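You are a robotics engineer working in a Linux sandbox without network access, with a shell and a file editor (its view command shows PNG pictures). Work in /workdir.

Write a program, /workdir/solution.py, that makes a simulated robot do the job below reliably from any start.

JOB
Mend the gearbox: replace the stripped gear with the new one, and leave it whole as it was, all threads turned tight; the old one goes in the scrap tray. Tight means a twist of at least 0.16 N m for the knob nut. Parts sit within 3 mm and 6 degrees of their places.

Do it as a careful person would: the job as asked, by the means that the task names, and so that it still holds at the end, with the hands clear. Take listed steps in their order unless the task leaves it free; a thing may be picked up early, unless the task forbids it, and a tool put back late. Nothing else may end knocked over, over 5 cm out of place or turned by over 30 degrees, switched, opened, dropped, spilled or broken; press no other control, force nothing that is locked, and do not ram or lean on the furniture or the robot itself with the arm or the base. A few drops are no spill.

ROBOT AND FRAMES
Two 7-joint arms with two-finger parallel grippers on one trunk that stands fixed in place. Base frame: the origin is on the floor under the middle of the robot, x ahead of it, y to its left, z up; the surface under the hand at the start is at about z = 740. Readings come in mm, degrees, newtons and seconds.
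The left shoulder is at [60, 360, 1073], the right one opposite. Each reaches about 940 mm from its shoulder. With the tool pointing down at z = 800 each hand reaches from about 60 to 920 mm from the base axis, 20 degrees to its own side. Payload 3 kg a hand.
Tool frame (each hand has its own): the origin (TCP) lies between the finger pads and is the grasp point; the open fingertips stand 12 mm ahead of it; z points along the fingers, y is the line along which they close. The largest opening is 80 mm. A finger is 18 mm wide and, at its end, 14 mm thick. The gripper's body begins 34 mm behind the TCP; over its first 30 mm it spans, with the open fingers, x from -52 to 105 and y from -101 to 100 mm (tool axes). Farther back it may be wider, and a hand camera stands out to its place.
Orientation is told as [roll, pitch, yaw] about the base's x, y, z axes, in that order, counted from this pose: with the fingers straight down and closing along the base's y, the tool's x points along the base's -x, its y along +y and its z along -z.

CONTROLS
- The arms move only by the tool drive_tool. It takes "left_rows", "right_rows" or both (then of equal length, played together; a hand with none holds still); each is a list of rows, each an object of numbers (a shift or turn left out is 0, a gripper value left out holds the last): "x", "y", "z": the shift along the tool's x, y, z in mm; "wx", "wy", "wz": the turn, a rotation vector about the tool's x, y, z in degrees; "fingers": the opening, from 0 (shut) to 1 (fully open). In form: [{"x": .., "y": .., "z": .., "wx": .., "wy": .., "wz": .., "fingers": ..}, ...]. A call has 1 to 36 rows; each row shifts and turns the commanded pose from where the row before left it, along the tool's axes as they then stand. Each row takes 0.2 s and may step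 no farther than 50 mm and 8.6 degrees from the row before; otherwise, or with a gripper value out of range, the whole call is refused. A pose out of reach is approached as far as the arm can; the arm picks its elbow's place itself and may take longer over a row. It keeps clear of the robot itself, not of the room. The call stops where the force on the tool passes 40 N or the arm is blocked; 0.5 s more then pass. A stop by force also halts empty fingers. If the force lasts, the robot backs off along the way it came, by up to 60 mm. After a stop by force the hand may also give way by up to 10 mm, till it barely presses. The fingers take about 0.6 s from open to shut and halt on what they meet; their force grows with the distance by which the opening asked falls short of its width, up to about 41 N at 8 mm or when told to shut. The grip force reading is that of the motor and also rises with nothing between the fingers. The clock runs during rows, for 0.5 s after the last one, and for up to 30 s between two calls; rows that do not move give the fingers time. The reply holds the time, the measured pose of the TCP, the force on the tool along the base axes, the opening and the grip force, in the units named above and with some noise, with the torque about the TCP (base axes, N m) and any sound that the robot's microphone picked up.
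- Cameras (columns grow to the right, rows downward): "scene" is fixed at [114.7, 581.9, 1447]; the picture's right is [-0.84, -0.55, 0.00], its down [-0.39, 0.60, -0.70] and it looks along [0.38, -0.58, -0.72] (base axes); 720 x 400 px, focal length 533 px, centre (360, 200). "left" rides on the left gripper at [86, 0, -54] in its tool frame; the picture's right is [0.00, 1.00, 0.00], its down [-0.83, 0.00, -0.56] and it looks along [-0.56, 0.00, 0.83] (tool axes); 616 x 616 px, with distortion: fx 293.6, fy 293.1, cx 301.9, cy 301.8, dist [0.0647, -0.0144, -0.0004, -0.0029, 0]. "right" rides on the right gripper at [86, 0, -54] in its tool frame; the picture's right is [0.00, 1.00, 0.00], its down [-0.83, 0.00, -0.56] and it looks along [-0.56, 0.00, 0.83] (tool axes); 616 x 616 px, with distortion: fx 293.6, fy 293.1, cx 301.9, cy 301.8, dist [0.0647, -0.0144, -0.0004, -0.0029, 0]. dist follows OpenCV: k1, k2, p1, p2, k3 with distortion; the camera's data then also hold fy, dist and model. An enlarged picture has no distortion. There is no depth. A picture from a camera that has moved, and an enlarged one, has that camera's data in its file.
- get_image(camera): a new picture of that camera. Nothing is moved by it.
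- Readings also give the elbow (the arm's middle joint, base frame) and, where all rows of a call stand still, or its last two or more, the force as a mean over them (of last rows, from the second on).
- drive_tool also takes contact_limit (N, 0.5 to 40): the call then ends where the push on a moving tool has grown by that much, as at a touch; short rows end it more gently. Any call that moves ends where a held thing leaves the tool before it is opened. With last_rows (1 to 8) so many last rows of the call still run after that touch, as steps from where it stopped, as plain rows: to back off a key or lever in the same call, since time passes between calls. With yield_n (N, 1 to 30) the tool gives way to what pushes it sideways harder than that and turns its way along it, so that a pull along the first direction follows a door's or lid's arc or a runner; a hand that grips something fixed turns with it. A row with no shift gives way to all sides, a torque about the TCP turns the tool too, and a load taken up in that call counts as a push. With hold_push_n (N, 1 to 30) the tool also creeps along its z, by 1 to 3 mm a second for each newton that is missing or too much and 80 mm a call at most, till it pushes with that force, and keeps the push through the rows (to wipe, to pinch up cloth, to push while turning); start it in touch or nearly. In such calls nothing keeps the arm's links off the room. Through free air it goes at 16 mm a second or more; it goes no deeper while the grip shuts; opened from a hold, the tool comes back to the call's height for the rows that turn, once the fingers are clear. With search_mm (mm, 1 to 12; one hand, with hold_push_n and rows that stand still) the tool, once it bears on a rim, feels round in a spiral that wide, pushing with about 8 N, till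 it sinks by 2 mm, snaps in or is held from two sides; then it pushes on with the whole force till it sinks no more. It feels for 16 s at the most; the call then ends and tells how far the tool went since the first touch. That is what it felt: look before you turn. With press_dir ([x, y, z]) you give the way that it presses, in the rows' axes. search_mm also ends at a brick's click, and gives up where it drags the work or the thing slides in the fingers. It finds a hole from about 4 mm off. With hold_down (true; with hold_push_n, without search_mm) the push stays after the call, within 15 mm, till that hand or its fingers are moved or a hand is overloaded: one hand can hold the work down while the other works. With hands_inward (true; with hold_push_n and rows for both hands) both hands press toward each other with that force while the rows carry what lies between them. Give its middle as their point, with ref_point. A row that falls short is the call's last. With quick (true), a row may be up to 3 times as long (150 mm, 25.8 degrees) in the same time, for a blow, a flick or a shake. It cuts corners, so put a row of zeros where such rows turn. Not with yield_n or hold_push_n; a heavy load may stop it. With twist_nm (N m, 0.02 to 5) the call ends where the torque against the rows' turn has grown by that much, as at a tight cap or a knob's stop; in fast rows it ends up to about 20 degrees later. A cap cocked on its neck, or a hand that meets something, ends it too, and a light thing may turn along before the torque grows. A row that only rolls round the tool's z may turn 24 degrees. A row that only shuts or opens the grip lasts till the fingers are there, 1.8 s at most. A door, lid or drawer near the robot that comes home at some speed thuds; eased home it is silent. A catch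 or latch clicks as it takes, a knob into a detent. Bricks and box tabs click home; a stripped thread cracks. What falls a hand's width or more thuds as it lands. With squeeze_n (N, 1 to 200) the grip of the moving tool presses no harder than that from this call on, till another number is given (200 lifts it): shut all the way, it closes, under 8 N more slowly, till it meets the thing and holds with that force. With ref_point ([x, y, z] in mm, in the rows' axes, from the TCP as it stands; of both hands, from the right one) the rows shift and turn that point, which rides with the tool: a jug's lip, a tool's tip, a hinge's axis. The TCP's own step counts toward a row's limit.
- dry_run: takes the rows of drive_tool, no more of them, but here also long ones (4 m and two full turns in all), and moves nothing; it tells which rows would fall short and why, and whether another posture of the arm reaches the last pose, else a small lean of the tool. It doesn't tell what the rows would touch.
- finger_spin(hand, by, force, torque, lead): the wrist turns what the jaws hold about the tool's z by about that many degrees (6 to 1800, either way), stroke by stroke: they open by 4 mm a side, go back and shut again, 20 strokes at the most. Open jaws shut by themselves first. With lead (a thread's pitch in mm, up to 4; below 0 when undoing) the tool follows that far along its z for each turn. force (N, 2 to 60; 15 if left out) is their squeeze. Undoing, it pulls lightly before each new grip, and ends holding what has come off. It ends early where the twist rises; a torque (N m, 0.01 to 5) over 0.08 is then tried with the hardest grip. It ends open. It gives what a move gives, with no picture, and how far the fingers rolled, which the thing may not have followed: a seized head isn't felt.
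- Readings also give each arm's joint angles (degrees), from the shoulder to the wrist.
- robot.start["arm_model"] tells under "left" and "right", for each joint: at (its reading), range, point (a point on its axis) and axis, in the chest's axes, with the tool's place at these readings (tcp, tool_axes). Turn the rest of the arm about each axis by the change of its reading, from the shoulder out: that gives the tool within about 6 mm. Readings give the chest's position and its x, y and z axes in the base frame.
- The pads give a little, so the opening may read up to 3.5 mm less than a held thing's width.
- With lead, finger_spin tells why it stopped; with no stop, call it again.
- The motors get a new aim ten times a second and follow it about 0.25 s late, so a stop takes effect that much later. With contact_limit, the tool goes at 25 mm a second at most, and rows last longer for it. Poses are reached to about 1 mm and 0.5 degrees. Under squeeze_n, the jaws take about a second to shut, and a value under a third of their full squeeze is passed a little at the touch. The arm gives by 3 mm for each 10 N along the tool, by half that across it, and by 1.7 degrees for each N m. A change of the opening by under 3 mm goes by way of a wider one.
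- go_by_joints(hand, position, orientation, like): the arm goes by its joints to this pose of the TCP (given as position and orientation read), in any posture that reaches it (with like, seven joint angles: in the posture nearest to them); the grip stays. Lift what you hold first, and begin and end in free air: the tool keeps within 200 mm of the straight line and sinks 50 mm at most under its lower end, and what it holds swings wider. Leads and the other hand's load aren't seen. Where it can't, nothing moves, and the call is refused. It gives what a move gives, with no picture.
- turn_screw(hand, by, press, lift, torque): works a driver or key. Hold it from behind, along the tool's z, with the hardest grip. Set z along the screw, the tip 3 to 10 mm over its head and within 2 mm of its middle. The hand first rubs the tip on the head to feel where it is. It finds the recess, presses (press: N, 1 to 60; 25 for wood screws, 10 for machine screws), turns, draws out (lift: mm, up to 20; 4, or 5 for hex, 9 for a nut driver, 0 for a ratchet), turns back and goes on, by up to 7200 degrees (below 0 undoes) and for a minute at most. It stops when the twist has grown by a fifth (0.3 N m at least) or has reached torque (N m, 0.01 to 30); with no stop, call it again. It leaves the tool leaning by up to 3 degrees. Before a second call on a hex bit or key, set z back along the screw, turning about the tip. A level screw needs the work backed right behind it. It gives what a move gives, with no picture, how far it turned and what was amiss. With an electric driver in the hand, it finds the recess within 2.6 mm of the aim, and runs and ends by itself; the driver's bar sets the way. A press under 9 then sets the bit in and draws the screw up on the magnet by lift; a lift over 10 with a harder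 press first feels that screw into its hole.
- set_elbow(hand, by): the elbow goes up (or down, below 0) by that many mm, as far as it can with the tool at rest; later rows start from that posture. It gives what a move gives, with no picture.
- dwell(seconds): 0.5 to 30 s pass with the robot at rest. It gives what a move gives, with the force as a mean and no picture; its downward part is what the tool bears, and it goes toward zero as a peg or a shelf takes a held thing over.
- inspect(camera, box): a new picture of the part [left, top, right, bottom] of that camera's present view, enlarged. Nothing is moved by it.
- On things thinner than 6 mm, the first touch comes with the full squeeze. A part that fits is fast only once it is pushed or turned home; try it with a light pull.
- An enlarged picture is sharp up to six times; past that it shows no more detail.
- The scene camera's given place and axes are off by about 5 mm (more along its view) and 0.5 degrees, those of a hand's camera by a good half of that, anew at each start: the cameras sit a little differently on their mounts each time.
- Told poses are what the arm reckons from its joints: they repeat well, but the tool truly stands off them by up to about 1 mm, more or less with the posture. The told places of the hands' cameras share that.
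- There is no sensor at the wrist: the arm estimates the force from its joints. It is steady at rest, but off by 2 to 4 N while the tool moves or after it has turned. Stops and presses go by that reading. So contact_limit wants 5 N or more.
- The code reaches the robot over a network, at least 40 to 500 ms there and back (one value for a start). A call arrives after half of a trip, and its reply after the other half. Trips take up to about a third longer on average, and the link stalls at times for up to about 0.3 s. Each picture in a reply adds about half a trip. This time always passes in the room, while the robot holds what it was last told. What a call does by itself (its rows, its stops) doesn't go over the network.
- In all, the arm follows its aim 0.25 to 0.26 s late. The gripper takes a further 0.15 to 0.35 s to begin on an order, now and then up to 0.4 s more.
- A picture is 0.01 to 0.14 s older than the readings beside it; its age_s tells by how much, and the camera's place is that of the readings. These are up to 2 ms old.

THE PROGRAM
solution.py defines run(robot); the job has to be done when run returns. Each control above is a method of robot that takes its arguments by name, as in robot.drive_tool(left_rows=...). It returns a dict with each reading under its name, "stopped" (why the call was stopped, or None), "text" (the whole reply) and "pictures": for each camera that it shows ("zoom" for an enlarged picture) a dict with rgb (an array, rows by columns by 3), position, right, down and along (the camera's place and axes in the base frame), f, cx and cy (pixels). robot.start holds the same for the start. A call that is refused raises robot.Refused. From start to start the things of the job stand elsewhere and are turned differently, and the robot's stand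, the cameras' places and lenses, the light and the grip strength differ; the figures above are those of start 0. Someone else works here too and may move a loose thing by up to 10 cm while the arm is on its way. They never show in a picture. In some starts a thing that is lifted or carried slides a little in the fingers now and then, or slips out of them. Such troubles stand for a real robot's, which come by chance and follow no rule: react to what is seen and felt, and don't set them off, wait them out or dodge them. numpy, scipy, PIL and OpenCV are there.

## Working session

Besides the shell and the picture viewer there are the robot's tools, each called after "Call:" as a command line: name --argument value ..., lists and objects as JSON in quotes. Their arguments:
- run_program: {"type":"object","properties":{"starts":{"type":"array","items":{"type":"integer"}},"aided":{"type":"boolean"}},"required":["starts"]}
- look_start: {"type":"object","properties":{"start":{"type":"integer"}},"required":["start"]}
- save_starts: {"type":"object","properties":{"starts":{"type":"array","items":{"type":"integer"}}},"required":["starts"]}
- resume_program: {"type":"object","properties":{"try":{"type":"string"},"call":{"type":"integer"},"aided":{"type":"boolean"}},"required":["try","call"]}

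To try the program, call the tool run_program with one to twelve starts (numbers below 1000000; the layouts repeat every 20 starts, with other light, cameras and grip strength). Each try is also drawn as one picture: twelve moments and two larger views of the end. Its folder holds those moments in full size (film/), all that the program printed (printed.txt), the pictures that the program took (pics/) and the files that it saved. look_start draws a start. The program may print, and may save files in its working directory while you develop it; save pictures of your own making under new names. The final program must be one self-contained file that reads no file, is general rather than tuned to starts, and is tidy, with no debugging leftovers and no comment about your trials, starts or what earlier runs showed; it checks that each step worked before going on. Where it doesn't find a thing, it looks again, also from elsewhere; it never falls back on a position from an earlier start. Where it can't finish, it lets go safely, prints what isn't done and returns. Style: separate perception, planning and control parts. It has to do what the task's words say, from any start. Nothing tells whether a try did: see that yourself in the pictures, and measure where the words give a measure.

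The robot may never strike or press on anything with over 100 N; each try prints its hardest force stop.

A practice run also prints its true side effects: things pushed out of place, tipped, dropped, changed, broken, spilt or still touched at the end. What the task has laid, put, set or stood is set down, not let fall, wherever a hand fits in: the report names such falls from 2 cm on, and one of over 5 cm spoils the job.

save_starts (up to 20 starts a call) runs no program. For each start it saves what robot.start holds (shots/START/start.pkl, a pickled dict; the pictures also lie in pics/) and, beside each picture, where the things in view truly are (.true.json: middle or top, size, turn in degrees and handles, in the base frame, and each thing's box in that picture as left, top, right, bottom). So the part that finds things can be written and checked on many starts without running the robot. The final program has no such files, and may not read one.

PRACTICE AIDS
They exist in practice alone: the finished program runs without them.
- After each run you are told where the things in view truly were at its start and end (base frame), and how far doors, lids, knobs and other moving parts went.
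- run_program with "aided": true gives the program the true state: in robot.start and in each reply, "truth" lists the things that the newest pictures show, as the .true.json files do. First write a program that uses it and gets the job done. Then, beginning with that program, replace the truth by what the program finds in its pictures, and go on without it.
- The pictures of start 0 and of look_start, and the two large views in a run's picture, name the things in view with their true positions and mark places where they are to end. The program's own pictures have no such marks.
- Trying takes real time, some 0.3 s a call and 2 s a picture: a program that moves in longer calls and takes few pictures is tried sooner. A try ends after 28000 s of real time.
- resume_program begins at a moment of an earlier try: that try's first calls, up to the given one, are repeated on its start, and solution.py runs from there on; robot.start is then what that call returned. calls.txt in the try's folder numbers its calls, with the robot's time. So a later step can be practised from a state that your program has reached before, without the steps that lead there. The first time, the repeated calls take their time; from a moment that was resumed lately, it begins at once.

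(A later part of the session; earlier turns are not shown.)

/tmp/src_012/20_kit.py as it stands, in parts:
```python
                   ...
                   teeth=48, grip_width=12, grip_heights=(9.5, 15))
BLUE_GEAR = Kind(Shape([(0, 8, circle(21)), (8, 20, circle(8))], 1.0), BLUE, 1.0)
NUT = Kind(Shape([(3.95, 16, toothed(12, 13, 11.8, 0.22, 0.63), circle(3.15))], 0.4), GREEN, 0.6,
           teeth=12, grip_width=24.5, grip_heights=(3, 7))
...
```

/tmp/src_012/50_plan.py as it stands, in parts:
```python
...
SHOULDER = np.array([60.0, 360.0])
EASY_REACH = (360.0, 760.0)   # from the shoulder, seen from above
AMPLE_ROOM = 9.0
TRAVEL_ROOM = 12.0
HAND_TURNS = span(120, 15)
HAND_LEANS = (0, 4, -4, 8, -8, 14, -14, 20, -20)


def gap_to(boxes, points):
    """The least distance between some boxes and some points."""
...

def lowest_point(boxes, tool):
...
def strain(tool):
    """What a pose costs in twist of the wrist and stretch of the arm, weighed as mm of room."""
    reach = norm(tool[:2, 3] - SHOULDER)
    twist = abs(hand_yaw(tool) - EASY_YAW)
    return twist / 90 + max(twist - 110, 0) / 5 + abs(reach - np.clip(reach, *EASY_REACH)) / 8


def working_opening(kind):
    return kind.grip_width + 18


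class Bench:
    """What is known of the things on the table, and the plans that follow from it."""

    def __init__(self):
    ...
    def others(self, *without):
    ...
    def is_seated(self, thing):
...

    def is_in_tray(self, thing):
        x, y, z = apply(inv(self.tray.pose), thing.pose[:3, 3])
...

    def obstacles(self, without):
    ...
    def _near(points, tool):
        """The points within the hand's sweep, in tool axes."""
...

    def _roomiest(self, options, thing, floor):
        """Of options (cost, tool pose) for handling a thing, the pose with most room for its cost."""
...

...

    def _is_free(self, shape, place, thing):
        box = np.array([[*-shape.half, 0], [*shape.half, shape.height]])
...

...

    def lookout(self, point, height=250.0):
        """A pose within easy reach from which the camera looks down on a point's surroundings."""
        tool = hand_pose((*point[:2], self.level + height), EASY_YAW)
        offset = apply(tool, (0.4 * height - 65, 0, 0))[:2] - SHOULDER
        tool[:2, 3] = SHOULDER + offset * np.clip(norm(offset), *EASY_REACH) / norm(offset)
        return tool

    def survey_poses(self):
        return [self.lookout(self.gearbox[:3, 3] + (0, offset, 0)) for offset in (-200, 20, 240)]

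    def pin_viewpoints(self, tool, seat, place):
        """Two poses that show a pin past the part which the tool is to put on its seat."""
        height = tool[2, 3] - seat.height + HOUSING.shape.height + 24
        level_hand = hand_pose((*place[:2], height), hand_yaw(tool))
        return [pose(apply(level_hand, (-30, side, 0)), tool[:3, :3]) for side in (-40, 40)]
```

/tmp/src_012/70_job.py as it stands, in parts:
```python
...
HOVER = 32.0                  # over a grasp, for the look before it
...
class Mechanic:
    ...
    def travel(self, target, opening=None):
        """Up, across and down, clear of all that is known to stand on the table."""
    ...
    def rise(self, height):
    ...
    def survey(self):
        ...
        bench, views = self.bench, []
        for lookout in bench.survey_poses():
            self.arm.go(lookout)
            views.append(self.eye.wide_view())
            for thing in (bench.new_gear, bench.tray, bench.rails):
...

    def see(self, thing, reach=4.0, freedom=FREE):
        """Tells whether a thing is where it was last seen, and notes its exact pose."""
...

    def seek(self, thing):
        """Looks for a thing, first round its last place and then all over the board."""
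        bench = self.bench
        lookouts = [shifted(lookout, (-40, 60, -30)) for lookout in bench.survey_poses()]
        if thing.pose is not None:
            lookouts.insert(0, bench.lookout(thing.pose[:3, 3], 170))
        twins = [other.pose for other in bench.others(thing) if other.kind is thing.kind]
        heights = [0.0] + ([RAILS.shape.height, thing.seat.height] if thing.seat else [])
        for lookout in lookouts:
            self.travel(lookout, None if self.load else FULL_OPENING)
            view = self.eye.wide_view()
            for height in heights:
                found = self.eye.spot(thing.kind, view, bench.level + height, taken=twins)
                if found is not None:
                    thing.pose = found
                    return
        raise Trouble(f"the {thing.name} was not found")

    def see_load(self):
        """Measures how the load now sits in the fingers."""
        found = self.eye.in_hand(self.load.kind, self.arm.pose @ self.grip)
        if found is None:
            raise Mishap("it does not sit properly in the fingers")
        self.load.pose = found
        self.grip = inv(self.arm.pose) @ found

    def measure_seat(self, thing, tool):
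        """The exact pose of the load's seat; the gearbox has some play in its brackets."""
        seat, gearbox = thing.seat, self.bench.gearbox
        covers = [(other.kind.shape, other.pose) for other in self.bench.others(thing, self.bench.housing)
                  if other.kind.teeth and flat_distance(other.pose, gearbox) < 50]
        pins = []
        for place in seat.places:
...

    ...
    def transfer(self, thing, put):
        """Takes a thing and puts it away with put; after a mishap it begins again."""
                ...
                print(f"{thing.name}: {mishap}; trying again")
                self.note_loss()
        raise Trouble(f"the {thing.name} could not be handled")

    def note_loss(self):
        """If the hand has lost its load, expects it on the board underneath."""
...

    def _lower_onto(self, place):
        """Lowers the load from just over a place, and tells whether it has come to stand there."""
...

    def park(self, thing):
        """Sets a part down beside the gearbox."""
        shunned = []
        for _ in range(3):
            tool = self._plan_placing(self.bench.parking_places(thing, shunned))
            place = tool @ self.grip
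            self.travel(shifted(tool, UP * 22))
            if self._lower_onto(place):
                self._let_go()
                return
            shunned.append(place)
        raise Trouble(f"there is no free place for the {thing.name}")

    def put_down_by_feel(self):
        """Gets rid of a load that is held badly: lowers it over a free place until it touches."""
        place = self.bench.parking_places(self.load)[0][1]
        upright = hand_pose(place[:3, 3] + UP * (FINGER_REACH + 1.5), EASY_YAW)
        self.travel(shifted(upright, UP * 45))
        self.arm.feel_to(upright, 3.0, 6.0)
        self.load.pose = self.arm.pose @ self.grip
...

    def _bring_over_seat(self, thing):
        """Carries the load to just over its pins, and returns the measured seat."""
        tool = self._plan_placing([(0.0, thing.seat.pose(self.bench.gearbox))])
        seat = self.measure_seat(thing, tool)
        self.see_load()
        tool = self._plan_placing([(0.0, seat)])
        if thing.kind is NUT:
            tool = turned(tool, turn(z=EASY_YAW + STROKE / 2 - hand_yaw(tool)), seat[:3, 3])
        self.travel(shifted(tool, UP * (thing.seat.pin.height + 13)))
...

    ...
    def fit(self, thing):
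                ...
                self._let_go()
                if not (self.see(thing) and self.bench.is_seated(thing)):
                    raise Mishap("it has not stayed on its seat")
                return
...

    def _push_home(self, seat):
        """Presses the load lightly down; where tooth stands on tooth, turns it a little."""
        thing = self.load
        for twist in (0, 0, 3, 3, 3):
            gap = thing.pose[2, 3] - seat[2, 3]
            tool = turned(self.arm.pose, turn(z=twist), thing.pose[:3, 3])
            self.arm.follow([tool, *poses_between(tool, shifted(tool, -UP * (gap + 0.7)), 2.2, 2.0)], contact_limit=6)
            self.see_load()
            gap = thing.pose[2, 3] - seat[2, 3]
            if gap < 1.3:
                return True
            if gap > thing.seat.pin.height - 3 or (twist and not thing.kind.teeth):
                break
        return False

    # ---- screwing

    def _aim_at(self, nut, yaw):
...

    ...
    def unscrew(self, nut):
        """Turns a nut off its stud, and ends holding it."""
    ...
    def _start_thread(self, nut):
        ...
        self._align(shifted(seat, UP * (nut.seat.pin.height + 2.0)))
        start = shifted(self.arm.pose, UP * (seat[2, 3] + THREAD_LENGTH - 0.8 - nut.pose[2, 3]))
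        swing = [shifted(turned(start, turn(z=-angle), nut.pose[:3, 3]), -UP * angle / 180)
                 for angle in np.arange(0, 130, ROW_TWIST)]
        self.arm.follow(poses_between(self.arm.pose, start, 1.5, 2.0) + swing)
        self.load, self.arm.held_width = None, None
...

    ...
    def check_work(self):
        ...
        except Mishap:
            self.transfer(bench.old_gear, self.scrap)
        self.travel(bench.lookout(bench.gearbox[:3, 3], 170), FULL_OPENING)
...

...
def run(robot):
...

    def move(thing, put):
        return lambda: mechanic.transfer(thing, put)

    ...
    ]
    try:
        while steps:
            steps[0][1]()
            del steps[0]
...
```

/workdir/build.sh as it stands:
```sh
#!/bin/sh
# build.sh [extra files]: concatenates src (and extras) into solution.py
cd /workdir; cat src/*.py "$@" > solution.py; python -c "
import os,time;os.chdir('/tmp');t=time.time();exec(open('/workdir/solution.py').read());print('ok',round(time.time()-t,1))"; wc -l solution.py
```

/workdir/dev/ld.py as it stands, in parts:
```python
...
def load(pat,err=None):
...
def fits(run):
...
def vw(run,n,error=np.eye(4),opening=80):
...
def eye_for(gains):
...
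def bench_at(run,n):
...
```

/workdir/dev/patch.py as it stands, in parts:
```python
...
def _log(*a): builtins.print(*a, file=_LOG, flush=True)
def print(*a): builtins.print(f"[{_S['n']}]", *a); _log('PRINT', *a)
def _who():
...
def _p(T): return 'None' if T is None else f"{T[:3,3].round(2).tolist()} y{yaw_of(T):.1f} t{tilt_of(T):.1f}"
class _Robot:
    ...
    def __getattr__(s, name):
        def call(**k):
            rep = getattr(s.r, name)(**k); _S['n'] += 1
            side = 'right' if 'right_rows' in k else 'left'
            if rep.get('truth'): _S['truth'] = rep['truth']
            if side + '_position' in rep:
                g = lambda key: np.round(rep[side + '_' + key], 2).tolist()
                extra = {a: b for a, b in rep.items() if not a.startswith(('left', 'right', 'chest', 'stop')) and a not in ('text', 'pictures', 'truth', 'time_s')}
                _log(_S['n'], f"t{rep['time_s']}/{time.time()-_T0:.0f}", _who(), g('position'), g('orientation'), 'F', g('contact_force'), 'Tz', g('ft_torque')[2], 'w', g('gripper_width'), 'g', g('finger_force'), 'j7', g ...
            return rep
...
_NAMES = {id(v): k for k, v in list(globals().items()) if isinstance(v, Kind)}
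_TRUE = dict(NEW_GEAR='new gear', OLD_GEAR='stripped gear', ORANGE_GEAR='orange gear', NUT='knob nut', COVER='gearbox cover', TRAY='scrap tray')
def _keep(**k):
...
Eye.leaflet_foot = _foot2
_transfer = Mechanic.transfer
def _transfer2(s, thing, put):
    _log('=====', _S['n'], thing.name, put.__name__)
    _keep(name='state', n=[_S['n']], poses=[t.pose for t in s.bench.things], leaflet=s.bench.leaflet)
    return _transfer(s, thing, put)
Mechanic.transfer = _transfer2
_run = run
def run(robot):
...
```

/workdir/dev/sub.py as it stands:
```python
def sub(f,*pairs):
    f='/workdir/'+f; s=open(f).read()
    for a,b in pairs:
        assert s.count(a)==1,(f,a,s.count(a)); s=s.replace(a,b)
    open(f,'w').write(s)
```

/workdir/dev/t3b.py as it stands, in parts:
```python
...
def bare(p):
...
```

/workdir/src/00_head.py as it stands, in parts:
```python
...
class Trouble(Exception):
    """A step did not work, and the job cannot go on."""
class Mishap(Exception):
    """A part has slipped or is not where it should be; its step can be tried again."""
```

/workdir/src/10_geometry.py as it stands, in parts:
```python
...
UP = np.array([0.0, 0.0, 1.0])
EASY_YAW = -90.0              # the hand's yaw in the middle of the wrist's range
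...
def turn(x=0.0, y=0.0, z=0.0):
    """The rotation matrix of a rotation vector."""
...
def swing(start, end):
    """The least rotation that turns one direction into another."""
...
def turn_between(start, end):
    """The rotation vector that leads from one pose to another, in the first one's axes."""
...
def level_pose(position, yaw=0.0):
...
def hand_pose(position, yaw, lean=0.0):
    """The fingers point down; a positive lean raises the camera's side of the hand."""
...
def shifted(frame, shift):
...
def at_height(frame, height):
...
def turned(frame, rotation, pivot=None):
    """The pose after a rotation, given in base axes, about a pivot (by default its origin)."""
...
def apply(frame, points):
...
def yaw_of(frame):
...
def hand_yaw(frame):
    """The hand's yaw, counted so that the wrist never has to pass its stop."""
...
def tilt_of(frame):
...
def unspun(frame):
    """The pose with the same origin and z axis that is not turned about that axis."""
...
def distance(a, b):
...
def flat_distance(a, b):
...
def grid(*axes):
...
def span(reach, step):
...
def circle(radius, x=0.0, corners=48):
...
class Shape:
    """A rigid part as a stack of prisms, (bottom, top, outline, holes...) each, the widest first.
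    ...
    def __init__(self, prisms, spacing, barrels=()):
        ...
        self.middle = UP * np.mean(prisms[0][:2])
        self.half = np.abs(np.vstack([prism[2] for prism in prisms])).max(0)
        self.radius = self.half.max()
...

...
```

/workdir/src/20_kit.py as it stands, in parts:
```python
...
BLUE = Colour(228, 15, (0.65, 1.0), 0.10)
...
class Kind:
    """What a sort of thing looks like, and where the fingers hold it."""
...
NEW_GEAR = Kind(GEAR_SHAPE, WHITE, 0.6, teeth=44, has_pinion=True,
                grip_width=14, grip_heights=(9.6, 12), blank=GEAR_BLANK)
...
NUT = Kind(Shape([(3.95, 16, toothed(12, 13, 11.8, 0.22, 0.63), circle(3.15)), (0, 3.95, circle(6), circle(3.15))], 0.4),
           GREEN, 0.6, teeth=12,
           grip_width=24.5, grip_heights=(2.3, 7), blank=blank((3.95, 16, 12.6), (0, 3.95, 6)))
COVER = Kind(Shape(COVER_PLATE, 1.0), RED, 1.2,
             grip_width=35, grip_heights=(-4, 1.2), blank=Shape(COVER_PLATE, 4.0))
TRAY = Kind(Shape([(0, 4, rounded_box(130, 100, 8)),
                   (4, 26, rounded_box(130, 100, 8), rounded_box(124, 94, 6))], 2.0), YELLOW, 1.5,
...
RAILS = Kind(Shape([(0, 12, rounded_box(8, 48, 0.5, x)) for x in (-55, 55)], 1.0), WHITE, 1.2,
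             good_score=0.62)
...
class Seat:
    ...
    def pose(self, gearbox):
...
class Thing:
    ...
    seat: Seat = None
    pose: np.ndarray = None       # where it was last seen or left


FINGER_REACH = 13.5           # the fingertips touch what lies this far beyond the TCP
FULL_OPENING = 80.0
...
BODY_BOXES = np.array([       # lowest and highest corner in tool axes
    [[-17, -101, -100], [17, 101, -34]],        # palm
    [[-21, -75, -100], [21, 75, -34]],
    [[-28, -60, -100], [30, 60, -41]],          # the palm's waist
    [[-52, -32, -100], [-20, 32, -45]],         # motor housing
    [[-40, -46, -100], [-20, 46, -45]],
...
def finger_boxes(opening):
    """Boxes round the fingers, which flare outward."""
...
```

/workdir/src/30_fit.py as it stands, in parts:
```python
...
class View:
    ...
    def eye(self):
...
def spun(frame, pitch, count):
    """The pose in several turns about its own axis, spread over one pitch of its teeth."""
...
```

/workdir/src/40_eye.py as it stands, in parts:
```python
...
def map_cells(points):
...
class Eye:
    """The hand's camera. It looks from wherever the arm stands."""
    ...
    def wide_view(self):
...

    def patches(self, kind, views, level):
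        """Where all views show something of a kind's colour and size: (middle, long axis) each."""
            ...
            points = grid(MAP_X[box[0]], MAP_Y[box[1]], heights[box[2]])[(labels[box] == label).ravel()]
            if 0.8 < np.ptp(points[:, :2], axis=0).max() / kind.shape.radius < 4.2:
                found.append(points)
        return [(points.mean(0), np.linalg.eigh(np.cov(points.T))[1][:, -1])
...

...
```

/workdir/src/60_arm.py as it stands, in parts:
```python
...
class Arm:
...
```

```bash
cd /workdir && cat > /tmp/e4.py <<'E'
exec(open('dev/sub.py').read())
sub('src/50_plan.py',
("HAND_LEANS = (0, 4, -4, 8, -8, 14, -14, 20, -20)\n","HAND_LEANS = (0, 4, -4, 8, -8, 14, -14, 20, -20)\nSTEEP_LEANS = np.arange(-32.0, 57.0, 4.0)\n"),
("    reach = norm(tool[:2, 3] - SHOULDER)\n","    reach = norm(apply(tool, WRIST)[:2] - SHOULDER)\n"),
("EASY_REACH = (360.0, 760.0)   # from the shoulder, seen from above\n","WRIST = (0.0, 0.0, -250.0)    # in tool axes\nEASY_REACH = (360.0, 760.0)   # of the wrist from the shoulder, seen from above\n"),
("""    return kind.grip_width + 18
""","""    return kind.grip_width + 18


def girth_opening(kind):
    return 2 * kind.shape.half[1] + 16
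"""))
s=open('src/50_plan.py').read()
a=s.index('    def _roomiest');b=s.index('    def _is_free')
s=s[:a]+'''    def _roomiest(self, options, without, opening, floor=-np.inf):
        """Of options (cost, tool pose), the pose with most room for its cost, or None."""
        points = self.obstacles(without)
        fingers = finger_boxes(opening)
        best, best_merit = None, -np.inf
        for cost, tool in sorted(options, key=lambda option: option[0]):
            if AMPLE_ROOM - cost <= best_merit:
                break
            room = min(8 * (lowest_point(fingers, tool) - floor), lowest_point(BODY_BOXES, tool) - self.level)
            if room > 1:
                near = self._near(points, tool)
                room = min(room, 4 * gap_to(fingers, near), gap_to(BODY_BOXES, near), AMPLE_ROOM)
            if room > 1 and room - cost > best_merit:
                best, best_merit = tool, room - cost
        return best

    def _floor_under(self, thing):
        return min(self.level, apply(thing.pose, thing.kind.shape.skin)[:, 2].min() + 1)

    def grasp(self, thing):
        """The tool's pose for taking a thing by its top, as it is held for the work; or None."""
        kind = thing.kind
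        if tilt_of(thing.pose) > 50:
            return None
        base = pose(thing.pose[:3, 3]) if tilt_of(thing.pose) < 3 else unspun(thing.pose)
        if kind.teeth:
            stances = grid(EASY_YAW + HAND_TURNS, HAND_LEANS)
        else:
            stances = grid(yaw_of(inv(base) @ thing.pose) + np.array([0, 180]), [0])
        options = []
        for rank, height in enumerate(kind.grip_heights):
            for yaw, lean in stances:
                hand = hand_pose((0, 0, 0), yaw, lean)
                tool = base @ shifted(hand, UP * (height - lowest_point(finger_boxes(0), hand)))
                options.append((strain(tool) + abs(lean) / 7 + 1.5 * rank, tool))
        return self._roomiest(options, thing, working_opening(kind), self._floor_under(thing))

    def girth_grasp(self, thing):
        """The tool's pose for taking a toppled or hemmed-in part across its width; or None.

        The hand leans so that, by leaning the other way, it can set the part down more upright.
        """
        shape = thing.kind.shape
        square_to = thing.pose[:3, 2 if thing.kind.teeth else 0]
        uprights = np.array([hand_pose((0, 0, 0), 0.0, lean)[2, :3] for lean in STEEP_LEANS[2:-2]])
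        options = []
        for yaw, lean in grid(EASY_YAW + span(150, 10), STEEP_LEANS):
            hand = hand_pose(apply(thing.pose, shape.middle), yaw, lean)
            skew = hand[:3, 1] @ square_to
            if abs(skew) < 0.45:
                hand = turned(hand, swing(hand[:3, 1], hand[:3, 1] - skew * square_to))
                tilt_left = np.degrees(np.arccos(min(max(uprights @ hand[:3, :3].T @ thing.pose[:3, 2]), 1.0)))
                options += [(strain(hand) + tilt_left / 2.5 + abs(lean) / 30 + back / 3, hand @ pose((0, 0, -back)))
                            for back in (0, 3, 6, 9, 10.5)]
        return self._roomiest(options, None, girth_opening(thing.kind), self._floor_under(thing))

    def placing(self, thing, grip, places):
        """The tool's pose that puts a thing, held at grip, at the best of some (cost, pose); or None."""
        options = []
        for cost, place in places:
            tool = place @ inv(grip)
            twists = EASY_YAW + HAND_TURNS - hand_yaw(tool) if thing.kind.teeth else [0.0]
            tools = [turned(tool, turn(z=twist), place[:3, 3]) for twist in twists]
            options += [(cost + strain(each), each) for each in tools]
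        return self._roomiest(options, thing, working_opening(thing.kind))

    def righting(self, thing, grip):
        """The tool's pose that sets a part, however it is held, on the board as upright as can be."""
        options = []
        places = self.board_places(thing)[:24]
        for yaw, lean in grid(EASY_YAW + span(90, 30), STEEP_LEANS):
            hand = hand_pose((0, 0, 0), yaw, lean)
            lowest = min(apply(hand @ grip, thing.kind.shape.skin)[:, 2].min(), lowest_point(finger_boxes(0), hand) - 1.5)
            tools = [(cost, shifted(hand, place[:3, 3] - UP * lowest)) for cost, place in places]
            options += [(cost + strain(tool) + tilt_of(hand @ grip) / 2.5, tool) for cost, tool in tools]
        return self._roomiest(options, thing, girth_opening(thing.kind))

    def board_places(self, thing):
        """Free places on the board for a part, as (cost, pose), the nearest to its seat first."""
        home = thing.seat.pose(self.gearbox)
        taken = cKDTree(self.obstacles(thing)[:, :2])
        places = []
        for spot in grid(span(330, 15), span(180, 15), [0.0]):
            place = self.gearbox @ pose(spot)
            outline = apply(place, thing.kind.shape.skin[::4])
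            if self.bare[map_cells(outline)].min() > 14:
                elbow_room = taken.query(outline[:, :2])[0].min()
                if elbow_room > 20:
                    way = flat_distance(place, home) + 1.3 * abs(spot[1])
                    places.append((way / 80 + max(45 - elbow_room, 0) / 10, place))
        return sorted(places, key=lambda entry: entry[0])[:150]

    def parking_places(self, thing):
        """Free places for a part, as (cost, pose); the cover has its rails."""
        places = self.board_places(thing)
        if thing is self.cover and self.rails.pose is not None:
            for spot in grid(span(27, 9), span(10, 5), [RAILS.shape.height]):
                rest = self.rails.pose @ pose(spot)
                if self._is_free(thing.kind.shape, rest, thing):
                    places += [(norm(spot[:2] / [30, 10]) - 5, place) for place in spun(rest, 360, 2)]
        return places

'''+s[b:]
a=s.index('    def lookout')
s=s[:a]+'''    def lookout(self, point, height=250.0):
        """A pose within easy reach from which the camera looks down on a point's surroundings."""
        tool = hand_pose((*point[:2], self.level + height), EASY_YAW)
        offset = apply(tool, (0.4 * height - 65, 0, 0))[:2] - SHOULDER
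        tool[:2, 3] = SHOULDER + offset * np.clip(norm(offset), *EASY_REACH) / norm(offset)
        return tool

    def lookouts_round(self, point, height):
        """Three poses from which the camera sees a point's surroundings from different sides."""
        middle = self.lookout(point, height)
        ring = [shifted(middle, (x, y, 0)) for y, x in circle(0.36 * height, corners=3)]
        while min(gap_to(BODY_BOXES, self._near(self.leaflet, tool)) for tool in ring) < 2 * TRAVEL_ROOM:
            ring = [shifted(tool, (-10, 0, 0)) for tool in ring]
        return ring

    def districts(self):
        """Points that, with their surroundings, make up the board."""
        return [self.gearbox[:3, 3] + (0, offset, 0) for offset in (-200, 20, 240)]

    def pin_viewpoints(self, place):
        """Two poses that show a pin in the gearbox from either side."""
        above = hand_pose((*place[:2], self.level + 112), EASY_YAW)
        return [above @ pose((-30, side, 0)) for side in (-40, 40)]


'''
open('src/50_plan.py','w').write(s)

sub('src/70_job.py',
("""        for lookout in bench.survey_poses():
            self.arm.go(lookout)
""","""        for district in bench.districts():
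            self.arm.go(bench.lookout(district))
"""))
s=open('src/70_job.py').read()
a=s.index('    def seek(');b=s.index('    def see_load')
s=s[:a]+'''    def seek(self, thing):
        """Looks for a thing, first round its last place and then all over the board."""
        last_place = [] if thing.pose is None else [thing.pose[:3, 3]]
        for district in last_place + self.bench.districts():
            found = self._search_round(district, thing)
            if found is not None:
                thing.pose, thing.astray = found, False
                return
        raise Trouble(f"the {thing.name} was not found")

    def _search_round(self, district, thing):
        """Looks for a thing that stands on the board, then for one that lies anyhow."""
        bench, kind, views = self.bench, thing.kind, []
        twins = [other.pose for other in bench.others(thing) if other.kind.shape is kind.shape]
        for lookout in bench.lookouts_round(district, 210):
            self.travel(lookout, None if self.load else FULL_OPENING)
            views.append(self.eye.wide_view())
            found = self.eye.spot(kind, views[-1], bench.level, taken=twins)
            if found is not None and bench.stands_on_board(kind, found):
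                return found
        patches = self.eye.patches(kind, views, bench.level, twins) if kind.blank else []
        for middle, long_axis in patches[:3]:
            views = []
            for lookout in bench.lookouts_round(middle, 160):
                self.travel(lookout)
                views.append(self.eye.close_view([middle], kind.shape.radius + 25))
            found = self.eye.make_out(kind, middle, long_axis, views)
            if found is not None and all(distance(found, twin) > 8 for twin in twins):
                return found
        return None

'''+s[b:]
a=s.index('    def measure_seat(');b=s.index('    def _lower_onto')
s=s[:a]+'''    def measure_seat(self, thing):
        """The exact pose of a part's seat, or None; the gearbox has some play in its brackets."""
        seat, gearbox = thing.seat, self.bench.gearbox
        covers = [(other.kind.shape, other.pose) for other in self.bench.others(thing, self.bench.housing)
                  if other.kind.teeth and flat_distance(other.pose, gearbox) < 50]
        pins = []
        for place in seat.places:
            guess, views = gearbox @ pose((place, 0, seat.height)), []
            for viewpoint in self.bench.pin_viewpoints(guess[:3, 3]):
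                self.travel(viewpoint)
                views.append(self.eye.pin_view(seat.pin, guess))
            pins.append(self.eye.locate_pin(seat.pin, guess, views, covers))
            if pins[-1] is None:
                return None
        yaw = yaw_of(gearbox) if len(pins) == 1 else np.degrees(np.arctan2(*(pins[1] - pins[0])[1::-1]))
        return level_pose(np.mean(pins, 0), yaw)

    # ---- taking

    def persist(self, step, thing):
        """Does a step with a thing; after a mishap it empties the hand and begins again."""
        for _ in range(7):
            try:
                self.empty_hand()
                step(thing)
                return
            except Mishap as mishap:
                print(f"{thing.name}: {mishap}; trying again")
        raise Trouble(f"the {thing.name} could not be handled")

    def empty_hand(self):
        """Sets the load down on the board; if it has slipped out, expects it underneath."""
        if self.load is None:
            return
        if self.arm.held_width is None:
            below = at_height(self.arm.pose @ self.grip, self.bench.level)
            self.load.pose = level_pose(below[:3, 3], yaw_of(below))
        else:
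            tool = self.bench.righting(self.load, self.grip)
            if tool is None:
                raise Trouble(f"there is no free place for the {self.load.name}")
            self.travel(shifted(tool, UP * 30))
            self.arm.feel_to(tool, 3.0, 6.0)
            self.load.pose = self.arm.pose @ self.grip
        self.load.astray = True
        self._let_go()

    def take(self, thing):
        """Ends holding a thing by its top; one that cannot be held so is first stood up elsewhere."""
        for _ in range(12):
            if thing.astray:
                self.seek(thing)
            plan, opening = self.bench.grasp, working_opening(thing.kind)
            if plan(thing) is None:
                plan, opening = self.bench.girth_grasp, girth_opening(thing.kind)
            if not self._hover_over(thing, plan, opening):
                continue
            if self.bench.is_on_stud(thing):
                self.unscrew(thing)
                return
            if self._close_on(thing, plan, opening):
                self._lift(thing)
                if plan == self.bench.grasp:
                    return
                self.empty_hand()
        raise Trouble(f"the {thing.name} could not be taken")

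    def _hover_over(self, thing, plan, opening):
        """Goes over a thing, and tells whether it still lies there."""
        expected, grasp = thing.pose, plan(thing)
        if grasp is None:
            raise Trouble(f"the hand has no room to take the {thing.name}")
        self.travel(shifted(grasp, UP * HOVER), opening)
        thing.astray = not self.see(thing)
        return not thing.astray and distance(thing.pose, expected) < 3

    def _close_on(self, thing, plan, opening):
        """Goes down round a thing and grips it, unless it has been moved meanwhile."""
        expected, grasp = thing.pose, plan(thing)
        if grasp is None:
            return False
        if norm(turn_between(self.arm.pose, grasp)) > 5:
            self.travel(shifted(grasp, UP * HOVER))
        if self.arm.feel_to(grasp, 5.0, 10.0) and self.see(thing) and distance(thing.pose, expected) < 2.5:
            self.arm.settle(at_height(shifted(grasp, thing.pose[:3, 3] - expected[:3, 3]), grasp[2, 3]), 0.5)
            self.arm.close()
            if self.arm.held_width and self.arm.opening < opening - 10:
                self.load, self.grip = thing, inv(self.arm.pose) @ thing.pose
                return True
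            self.arm.open(opening)
        self.arm.go(shifted(grasp, UP * HOVER))
        return False

    def _lift(self, thing):
        """Draws the load straight up; if it binds, it is eased by a slight twist."""
        goal = shifted(self.arm.pose, UP * 26)
        for twist in (0, 2, -2):
            if self.arm.feel_to(turned(goal, turn(z=twist if thing.kind.teeth else 0)), 5.0, 10.0):
                self.see_load()
                return
        self._let_go()
        raise Mishap("it does not come free")

    # ---- putting

    def _let_go(self):
        self.load = None
        self.arm.open(min(self.arm.opening + 18, FULL_OPENING))
        self.rise(HOVER)

    def _plan_placing(self, places):
        tool = self.bench.placing(self.load, self.grip, places)
        if tool is None:
            raise Mishap("held like this, the hand has no room to put it down")
        return tool

'''+s[b:]
a=s.index('    def park(');b=s.index('        bench = self.bench\n        for _ in range(5):')
s=s[:a]+'''    def park(self, thing):
        """Takes a part off the gearbox and sets it down beside it."""
        self.take(thing)
        places = self.bench.parking_places(thing)
        for _ in range(3):
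            tool = self._plan_placing(places)
            place = tool @ self.grip
            self.travel(shifted(tool, UP * 22))
            if self._lower_onto(place):
                self._let_go()
                thing.astray = not self.see(thing)
                return
            places = [entry for entry in places if distance(entry[1], place) > 60]
        raise Trouble(f"there is no free place for the {thing.name}")

    def scrap(self, gear):
        """Takes a gear and lays it in the scrap tray."""
        self.take(gear)
'''+s[b:]
a=s.index('    def _bring_over_seat(');b=s.index('        tool = self._plan_placing([(0.0, seat)])')
s=s[:a]+'''    def _bring_over_seat(self, thing):
        """Takes a part and carries it to just over its pins; returns the measured seat."""
        seat = None if thing.astray else self.measure_seat(thing)
        self.take(thing)
        seat = self.measure_seat(thing) if seat is None else seat
        if seat is None:
            raise Trouble(f"the place for the {thing.name} was not seen in the gearbox")
'''+s[b:]
a=s.index('    def _push_home(');b=s.index('    # ---- screwing')
s=s[:a]+'''    def _push_home(self, seat):
        """Presses the load lightly down; where it catches on a pin or a tooth, wiggles it."""
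        thing, stalls = self.load, 0
        gap = thing.pose[2, 3] - seat[2, 3]
        while stalls < 2:
            self.arm.feel_to(shifted(self.arm.pose, -UP * (gap + 0.7)), 2.2, 6.0)
            self.see_load()
            before, gap = gap, thing.pose[2, 3] - seat[2, 3]
            if gap < 1.3:
                return True
            stalls += before - gap < 1.5
            self.arm.follow(wiggle(self.arm.pose, thing.pose[:3, 3], thing.kind.shape.radius, min(gap, 2.5)))
            self.see_load()
            gap = thing.pose[2, 3] - seat[2, 3]
        return False

'''+s[b:]
s=s.replace("""                if not (self.see(thing) and self.bench.is_seated(thing)):
""","""                thing.astray = not self.see(thing)
                if thing.astray or not self.bench.is_seated(thing):
""")
s=s.replace("THREAD_LENGTH - 0.8 - nut","THREAD_LENGTH - 1.0 - nut")
s=s.replace("""        swing = [shifted""","""        first_turn = [shifted""").replace("""                 for angle in np.arange(0, 130""","""                      for angle in np.arange(0, 130""").replace("2.0) + swing)","2.0) + first_turn)")
s=s.replace("self.transfer(bench.old_gear, self.scrap)","self.persist(self.scrap, bench.old_gear)")
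s=s.replace("""        self.note_loss()
        if self.load is not None:
            self.put_down_by_feel()
        self.arm.open""","""        try:
            self.empty_hand()
        except Mishap:
            self.empty_hand()
        self.arm.open""")
a=s.index('    def move(thing, put)');b=s.index('    try:\n        while steps')
s=s[:a]+'''    def handle(step, thing):
        return lambda: mechanic.persist(step, thing)

    steps = [
        ("find the gearbox", mechanic.find_gearbox),
        ("find the new gear and the scrap tray", mechanic.survey),
        ("take off the first knob nut", handle(mechanic.park, bench.nuts[0])),
        ("take off the second knob nut", handle(mechanic.park, bench.nuts[1])),
        ("take off the cover", handle(mechanic.park, bench.cover)),
        ("take out the orange gear", handle(mechanic.park, bench.orange_gear)),
        ("lay the stripped gear in the scrap tray", handle(mechanic.scrap, bench.old_gear)),
        ("fit the new gear", handle(mechanic.fit, bench.new_gear)),
        ("put the orange gear back", handle(mechanic.fit, bench.orange_gear)),
        ("put the cover back", handle(mechanic.fit, bench.cover)),
        ("screw the first knob nut tight", handle(mechanic.screw_on, bench.nuts[0])),
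        ("screw the second knob nut tight", handle(mechanic.screw_on, bench.nuts[1])),
        ("check the finished work", mechanic.check_work),
    ]
'''+s[b:]
open('src/70_job.py','w').write(s)
sub('src/50_plan.py',
("""    def is_in_tray(""","""    def is_on_stud(self, thing):
        return (thing.kind is NUT and flat_distance(thing.pose, thing.seat.pose(self.gearbox)) < 4
                and tilt_of(thing.pose) < 6)

    def stands_on_board(self, kind, frame):
        return abs(frame[2, 3] - self.level) < 3.5 * kind.detail

    def is_in_tray("""),
("""def working_opening(""","""def wiggle(tool, pivot, radius, depth):
    \"\"\"Poses that stir and twist a part of this radius a little, while they press it down by depth.\"\"\"
    path = []
    for share in np.linspace(0, 1, 17)[1:]:
        angle, size = 4 * np.pi * share, min(4 * share, 0.75, 4 - 4 * share)
        twisted = turned(tool, turn(z=np.degrees(1.1 / radius) * np.sin(angle / 2)), pivot)
        path.append(shifted(twisted, (size * np.cos(angle), size * np.sin(angle), -depth * min(2 * share, 1))))
    return path


def working_opening("""))
sub('src/40_eye.py',
("def patches(self, kind, views, level):","def patches(self, kind, views, level, taken):"),
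("""            if 0.8 < np.ptp(points[:, :2], axis=0).max() / kind.shape.radius < 4.2:
""","""            for other in taken:
                points = points[norm(points[:, :2] - other[:2, 3], axis=1) > kind.shape.radius + 3]
            if len(points) > 30 and 0.8 < np.ptp(points[:, :2], axis=0).max() / kind.shape.radius < 4.2:
"""))
sub('src/20_kit.py',("    pose: np.ndarray = None       # where it was last seen or left\n","    pose: np.ndarray = None       # where it was last seen or left\n    astray: bool = False          # it may not be there any more\n"))
sub('dev/patch.py',
("""_transfer = Mechanic.transfer
def _transfer2(s, thing, put):
    _log('=====', _S['n'], thing.name, put.__name__)
""","""_patches = Eye.patches
def _patches2(self, kind, views, level, taken):
    t = time.process_time(); r = _patches(self, kind, views, level, taken)
    _log(_S['n'], '  PATCHES', [m.round().tolist() for m, _ in r[:4]], f'cpu{time.process_time()-t:.1f}')
    _keep(name='patches', kind=_NAMES[id(kind)], n=[v.n for v in views], level=level, taken=taken, gains=self.gains, error=self.mount_error, truth=_true(_NAMES[id(kind)])); return r
Eye.patches = _patches2
def _true(name): return [(t['centre'], t['yaw'], t['tilt']) for t in _S['truth'] or [] if t['name'] == _TRUE.get(name) and 'centre' in t]
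_any = match_anyhow
def match_anyhow(kind, middle, axis, views):
    global match
    t = time.process_time(); logged, match = match, _match
    fit, view = _any(kind, middle, axis, views); match = logged; name = _NAMES[id(kind)]
    _log(_S['n'], '  ANY', name, _p(fit.pose), f's{fit.score:.2f} cpu{time.process_time()-t:.1f}', _true(name))
    _keep(n=[v.n for v in views], name=name, middle=middle, axis=axis, pose=fit.pose, score=fit.score, opening=80, error=inv(views[0].told) @ views[0].camera, who='any', truth=_true(name))
    return fit, view
_transfer = Mechanic.persist
def _transfer2(s, put, thing):
    _log('=====', _S['n'], thing.name, put.__name__); _S['m'] = s
    _S['drop'] = _RNG.integers(1, 24) if _RNG.random() < DROP else None
"""),
("""    return _transfer(s, thing, put)
Mechanic.transfer = _transfer2
""","""    return _transfer(s, put, thing)
Mechanic.persist = _transfer2
DROP = 0.0; _RNG = np.random.default_rng()
"""),
("""        def call(**k):
""","""        def call(**k):
            if _S.get('drop') and 'left_rows' in k and _S['m'].load is not None and _who().startswith('go'):
                rows = k['left_rows']
                if _S['drop'] <= len(rows):
                    i = _S['drop'] - 1; rows = [dict(r) for r in (rows + [{'z': 0.0}] * 4)[:i + 4]] + [{'fingers': 0.0}]
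                    rows[i]['fingers'] = (_S['m'].arm.opening + 8) / 80; k['left_rows'] = rows; _S['drop'] = None; _log('DROP')
                else: _S['drop'] -= len(rows)
"""))
E
python /tmp/e4.py && echo "DROP = 0.6" > dev/drop.py && ./build.sh dev/patch.py dev/drop.py && cat > /tmp/t.py <<'E'
exec(open('/workdir/dev/ld.py').read())
b,e=bench_at('012_start9',260)
d=lambda T:f"{T[:3,3].round().astype(int).tolist()} yaw{hand_yaw(T):.0f} lean{np.degrees(np.arcsin(T[2,0])):.0f} roll{np.degrees(np.arcsin(T[2,1])):.0f}" if T is not None else 'None'
for t,tilts in ((b.nuts[0],(180,90,30)),(b.orange_gear,(139,90,180))):
  p=t.pose[:3,3].copy()
  for tilt in tilts:
    for az in (0,100,230):
        R=turn(z=az)@turn(y=tilt); T=pose(p,R); T=shifted(T,UP*(b.level-apply(T,t.kind.shape.skin)[:,2].min())); t.pose=T
        t0=time.time(); G=b.grasp(t); how='std'
        if G is None: G=b.girth_grasp(t); how='girth'
        if G is None: print(t.name,tilt,az,'NONE'); continue
        grip=inv(G)@t.pose; P=b.righting(t,grip)
        print(t.name,tilt,az,how,d(G),'back %.1f'%apply(grip,t.kind.shape.middle)[2],'->',d(P),'tilt %.0f'%tilt_of(P@grip),round(time.time()-t0,1))
  t.pose=pose(p)
E
python /tmp/t.py; python dev/t7.py
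```

```text
[0] ok 0.3
1839 solution.pyTraceback (most recent call last):
  File "/tmp/t.py", line 2, in <module>
    b,e=bench_at('012_start9',260)
        ~~~~~~~~^^^^^^^^^^^^^^^^^^
  File "<string>", line 40, in bench_at
  File "<string>", line 918, in __init__
NameError: name 'BLUE_GEAR' is not defined. Did you mean: 'OLD_GEAR'?
Traceback (most recent call last):
  File "/workdir/dev/t7.py", line 4, in <module>
    th=things(i); b=Bench(); g=np.array([*th['gearbox base']['centre'][:2],750.]); b.note_gearbox(level_pose(g,-90))
                    ~~~~~^^
  File "<string>", line 918, in __init__
NameError: name 'BLUE_GEAR' is not defined. Did you mean: 'OLD_GEAR'?
```

```bash
cd /workdir && python - <<'E'
exec(open('dev/sub.py').read())
sub('src/20_kit.py',("TRAY = Kind(","BLUE_GEAR = Kind(Shape([(0, 8, circle(21)), (8, 20, circle(8))], 1.0), BLUE, 1.0)\nTRAY = Kind("))
E
python -m pyflakes --version 2>/dev/null; ./build.sh dev/patch.py dev/drop.py; python /tmp/t.py; python dev/t7.py
```

```text
[0] ok 0.3
1840 solution.py
knob nut 180 0 girth [463, 313, 765] yaw-90 lean-12 roll0 back 10.5 -> [448, 311, 770] yaw-120 lean52 roll0 tilt 116 1.0
knob nut 180 100 girth [463, 313, 765] yaw-90 lean-12 roll-0 back 10.5 -> [448, 311, 770] yaw-120 lean48 roll0 tilt 120 1.0
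knob nut 180 230 girth [463, 313, 765] yaw-90 lean-12 roll-0 back 10.5 -> [448, 311, 770] yaw-120 lean48 roll0 tilt 120 1.0
knob nut 90 0 girth [475, 311, 767] yaw-180 lean-28 roll-0 back 6.0 -> [448, 311, 766] yaw-120 lean48 roll0 tilt 14 0.5
knob nut 90 100 girth [461, 323, 767] yaw-80 lean-24 roll0 back 6.0 -> [448, 311, 766] yaw-120 lean48 roll0 tilt 18 0.5
knob nut 90 230 girth [454, 301, 766] yaw-130 lean40 roll0 back 6.0 -> [463, 281, 767] yaw-120 lean-28 roll0 tilt 22 0.4
knob nut 30 0 std [471, 311, 767] yaw-180 lean-22 roll-0 back 6.9 -> [463, 281, 766] yaw-90 lean8 roll0 tilt 0 0.2
knob nut 30 100 std [461, 320, 767] yaw-76 lean-16 roll-2 back 7.5 -> [463, 281, 767] yaw-90 lean16 roll0 tilt 2 0.2
knob nut 30 230 std [457, 304, 767] yaw-134 lean16 roll-2 back 7.5 -> [463, 281, 767] yaw-90 lean-12 roll0 tilt 2 0.2
orange gear 139 0 girth [466, 401, 768] yaw-180 lean-28 roll0 back 0.0 -> [462, 416, 772] yaw-90 lean52 roll0 tilt 59 0.4
orange gear 139 100 girth [463, 404, 768] yaw-80 lean-28 roll0 back -0.0 -> [462, 416, 772] yaw-90 lean52 roll0 tilt 59 0.4
orange gear 139 230 girth [461, 398, 771] yaw-124 lean36 roll-5 back 3.0 -> [463, 401, 776] yaw-90 lean-32 roll0 tilt 71 0.3
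orange gear 90 0 girth [469, 401, 776] yaw-180 lean-32 roll-0 back 3.0 -> [462, 416, 766] yaw-90 lean48 roll0 tilt 10 0.4
orange gear 90 100 girth [463, 407, 776] yaw-80 lean-32 roll0 back 3.0 -> [462, 416, 766] yaw-90 lean48 roll0 tilt 10 0.4
orange gear 90 230 girth [461, 398, 774] yaw-130 lean48 roll0 back -0.0 -> [463, 401, 767] yaw-90 lean-28 roll0 tilt 14 0.4
orange gear 180 0 girth [464, 401, 769] yaw-90 lean-28 roll0 back 0.0 -> [462, 416, 774] yaw-90 lean52 roll0 tilt 100 0.5
orange gear 180 100 girth [464, 401, 769] yaw-90 lean-28 roll-0 back 0.0 -> [462, 416, 774] yaw-90 lean52 roll0 tilt 100 0.5
orange gear 180 230 girth [464, 401, 769] yaw-90 lean-28 roll-0 back 0.0 -> [462, 416, 774] yaw-90 lean52 roll0 tilt 100 0.5
0 [0,80,82]/-90/0>[0,165,16]/-90/0h108 [0,-80,82]/-90/0>[-75,-135,16]/-90/0h108 [0,0,70]/-90/0>[-120,7,22]/-90/0h96 [0,-36,74]/-90/0>[30,240,24]/-90/0h112 [0,-5,63]/-90/0>[15,-235,27]/-90/0h109 NEW [-62,226,24]/-30/4>[0,-5,64]/-90/4 room 48.3 0.9
3 [0,165,16]/-90/0 [-75,-135,16]/-90/0 [-125,7,22]/-90/0 [0,255,24]/-90/0 [15,-235,27]/-90/0 NEW [-85,114,24]/-150/4>[0,-5,64]/-90/4 room 15.0 0.9
7 [0,210,16]/-90/0 [-75,-135,16]/-90/0 [-120,7,22]/-90/0 [0,300,24]/-90/0 [15,-235,27]/-90/0 NEW [-15,129,25]/-90/14>[0,-5,65]/-90/14 room 10.5 1.0
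10 [0,165,16]/-90/0 [0,-270,16]/-90/0 [-120,7,22]/-90/0 [-90,-165,24]/-90/0 [53,-159,27]/-120/0 NEW [19,253,23]/-90/0>[0,-5,63]/-90/0 room 56.4 0.9
12 [0,165,16]/-90/0 [0,-285,16]/-90/0 [-120,7,22]/-90/0 [0,255,24]/-90/0 [-6,-171,27]/-120/0 NEW [95,-22,23]/-30/0>[0,-5,63]/-90/0 room 11.6 0.9
17 [0,165,16]/-90/0 [-75,-135,16]/-90/0 [-120,7,22]/-90/0 [0,255,24]/-90/0 [15,-235,27]/-90/0 NEW [90,-10,23]/-30/0>[0,-5,63]/-90/0 room 9.5 0.9
18 [0,165,16]/-90/0 [-105,-150,16]/-90/0 [-120,7,22]/-90/0 [0,255,24]/-90/0 [17,-178,27]/-105/0 NEW [-99,156,23]/-90/0>[0,-5,63]/-90/0 room 41.1 0.9
```

```bash
cd /workdir && python - <<'E'
exec(open('dev/sub.py').read())
sub('src/10_geometry.py',("        self.half = np.abs(","        self.thickness = prisms[0][1] - prisms[0][0]\n        self.half = np.abs("))
sub('src/50_plan.py',
("""                options += [(strain(hand) + tilt_left""","""                farthest_back = FINGER_REACH - 3.5 + abs(hand[:3, 2] @ thing.pose[:3, 2]) * shape.thickness / 2
                options += [(strain(hand) + tilt_left"""),
("for back in (0, 3, 6, 9, 10.5)]","for back in np.linspace(0, farthest_back, 8)]"),
("strain(tool) + abs(lean) / 7 + 1.5 * rank","strain(tool) + 0.8 * abs(lean) ** 0.5 + 1.5 * rank"))
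E
./build.sh dev/patch.py dev/drop.py; python /tmp/t.py | head -4; python dev/t7.py | sed 's/.*NEW//'; cat > /tmp/t2.py <<'E'
exec(open('/workdir/dev/ld.py').read())
run='012_start9'; F=fits(run); sv=[f for f in F if f['name']=='survey'][0]; e=eye_for(sv['gains']); vs=[vw(run,k,sv['error']) for k in sv['n']]
for K in (NUT,COVER,NEW_GEAR):
    t0=time.time(); r=e.patches(K,vs[1:],749,[]); print([(m.round(),a) for m,a in r],time.time()-t0)
cal=[f for f in F if f['name']=='NUT'][:10:2]
vs=[vw(run,f['n'][0],sv['error']) for f in cal][1:4]
t0=time.time(); f,v=match_anyhow(NUT,np.array([466,184,820.]),None,vs); print(f.pose[:3,3],tilt_of(f.pose),f.score,time.time()-t0)
E
python /tmp/t2.py
```

```text
[0] ok 0.3
1842 solution.py
knob nut 180 0 girth [466, 317, 768] yaw-120 lean-28 roll0 back 15.3 -> [448, 311, 772] yaw-120 lean52 roll0 tilt 100 0.8
knob nut 180 100 girth [466, 317, 768] yaw-120 lean-28 roll-0 back 15.3 -> [448, 311, 772] yaw-120 lean52 roll0 tilt 100 0.7
knob nut 180 230 girth [466, 317, 768] yaw-120 lean-28 roll-0 back 15.3 -> [448, 311, 772] yaw-120 lean52 roll0 tilt 100 0.7
knob nut 90 0 girth [476, 311, 768] yaw-180 lean-28 roll-0 back 7.3 -> [448, 311, 766] yaw-120 lean48 roll0 tilt 14 0.5
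 [-62,226,23]/-90/0>[0,-5,63]/-90/0 room 33.1 0.8
 [-85,114,23]/-90/0>[0,-5,63]/-90/0 room 9.4 0.8
 [-15,129,25]/-90/14>[0,-5,65]/-90/14 room 10.5 0.9
 [19,253,23]/-90/0>[0,-5,63]/-90/0 room 56.4 0.9
 [95,-22,23]/-30/0>[0,-5,63]/-90/0 room 11.6 0.9
 [90,-10,23]/-30/0>[0,-5,63]/-90/0 room 9.5 0.9
 [-99,156,23]/-90/0>[0,-5,63]/-90/0 room 41.1 0.8
[(array([463., 178., 822.]), array([ 0.01, -0.51, -0.86]))] 1.0244972705841064
[(array([463.,  65., 777.]), array([-0.  ,  0.85,  0.53])), (array([648.,   4., 783.]), array([-0.37,  0.75,  0.55]))] 0.9129691123962402
[(array([440., 219., 752.]), array([0.11, 0.5 , 0.86])), (array([327., 246., 839.]), array([0.19, 0.65, 0.74])), (array([348.,  26., 760.]), array([-0.99, -0.12, -0.12])), (array([429.,  10., 754.]), array([-0.07, -0.76, -0.65])), (array([228., -70., 859.]), array([-0.51, -0.73, -0.45])), (array([347., 135., 759.]), array([-1.  , -0.04, -0.06])), (array([ 370., -128.,  864.]), array([-0.14, -0.94, -0.31])), (array([223., 283., 713.]), array([-0.68, -0.59, -0.44])), (array([ 591., -162.,  714.]), array([ 0.12, -0.94, -0.33])), (array([ 699., -425.,  784.]), array([1., 0., 0.])), (array([386., 169., 856.]), array([-1.  , -0.04, -0.08])), (array([361., -67., 870.]), array([-0.03,  0.97,  0.24])), (array([ 593., -103.,  707.]), array([ 0.06, -0.99, -0.15])), (array([ 421., -315.,  715.]), array([0.06, 0.85, 0.53])), (array([560., -20., 794.]), array([ 0.09, -0.98, -0.2 ])), (array([497.,   8., 758.]), array([ 0.1 , -0.73, -0.67])), (array([331., 139., 864.]), array([-0.5 , -0.42, -0.75])), (array([311., 233., 803.]), array([-0.01, -1.  , -0.02]))] 2.347395896911621
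[462.96 181.15 815.37] 0.0893599951428176 0.9224892238191695 5.023509502410889
```

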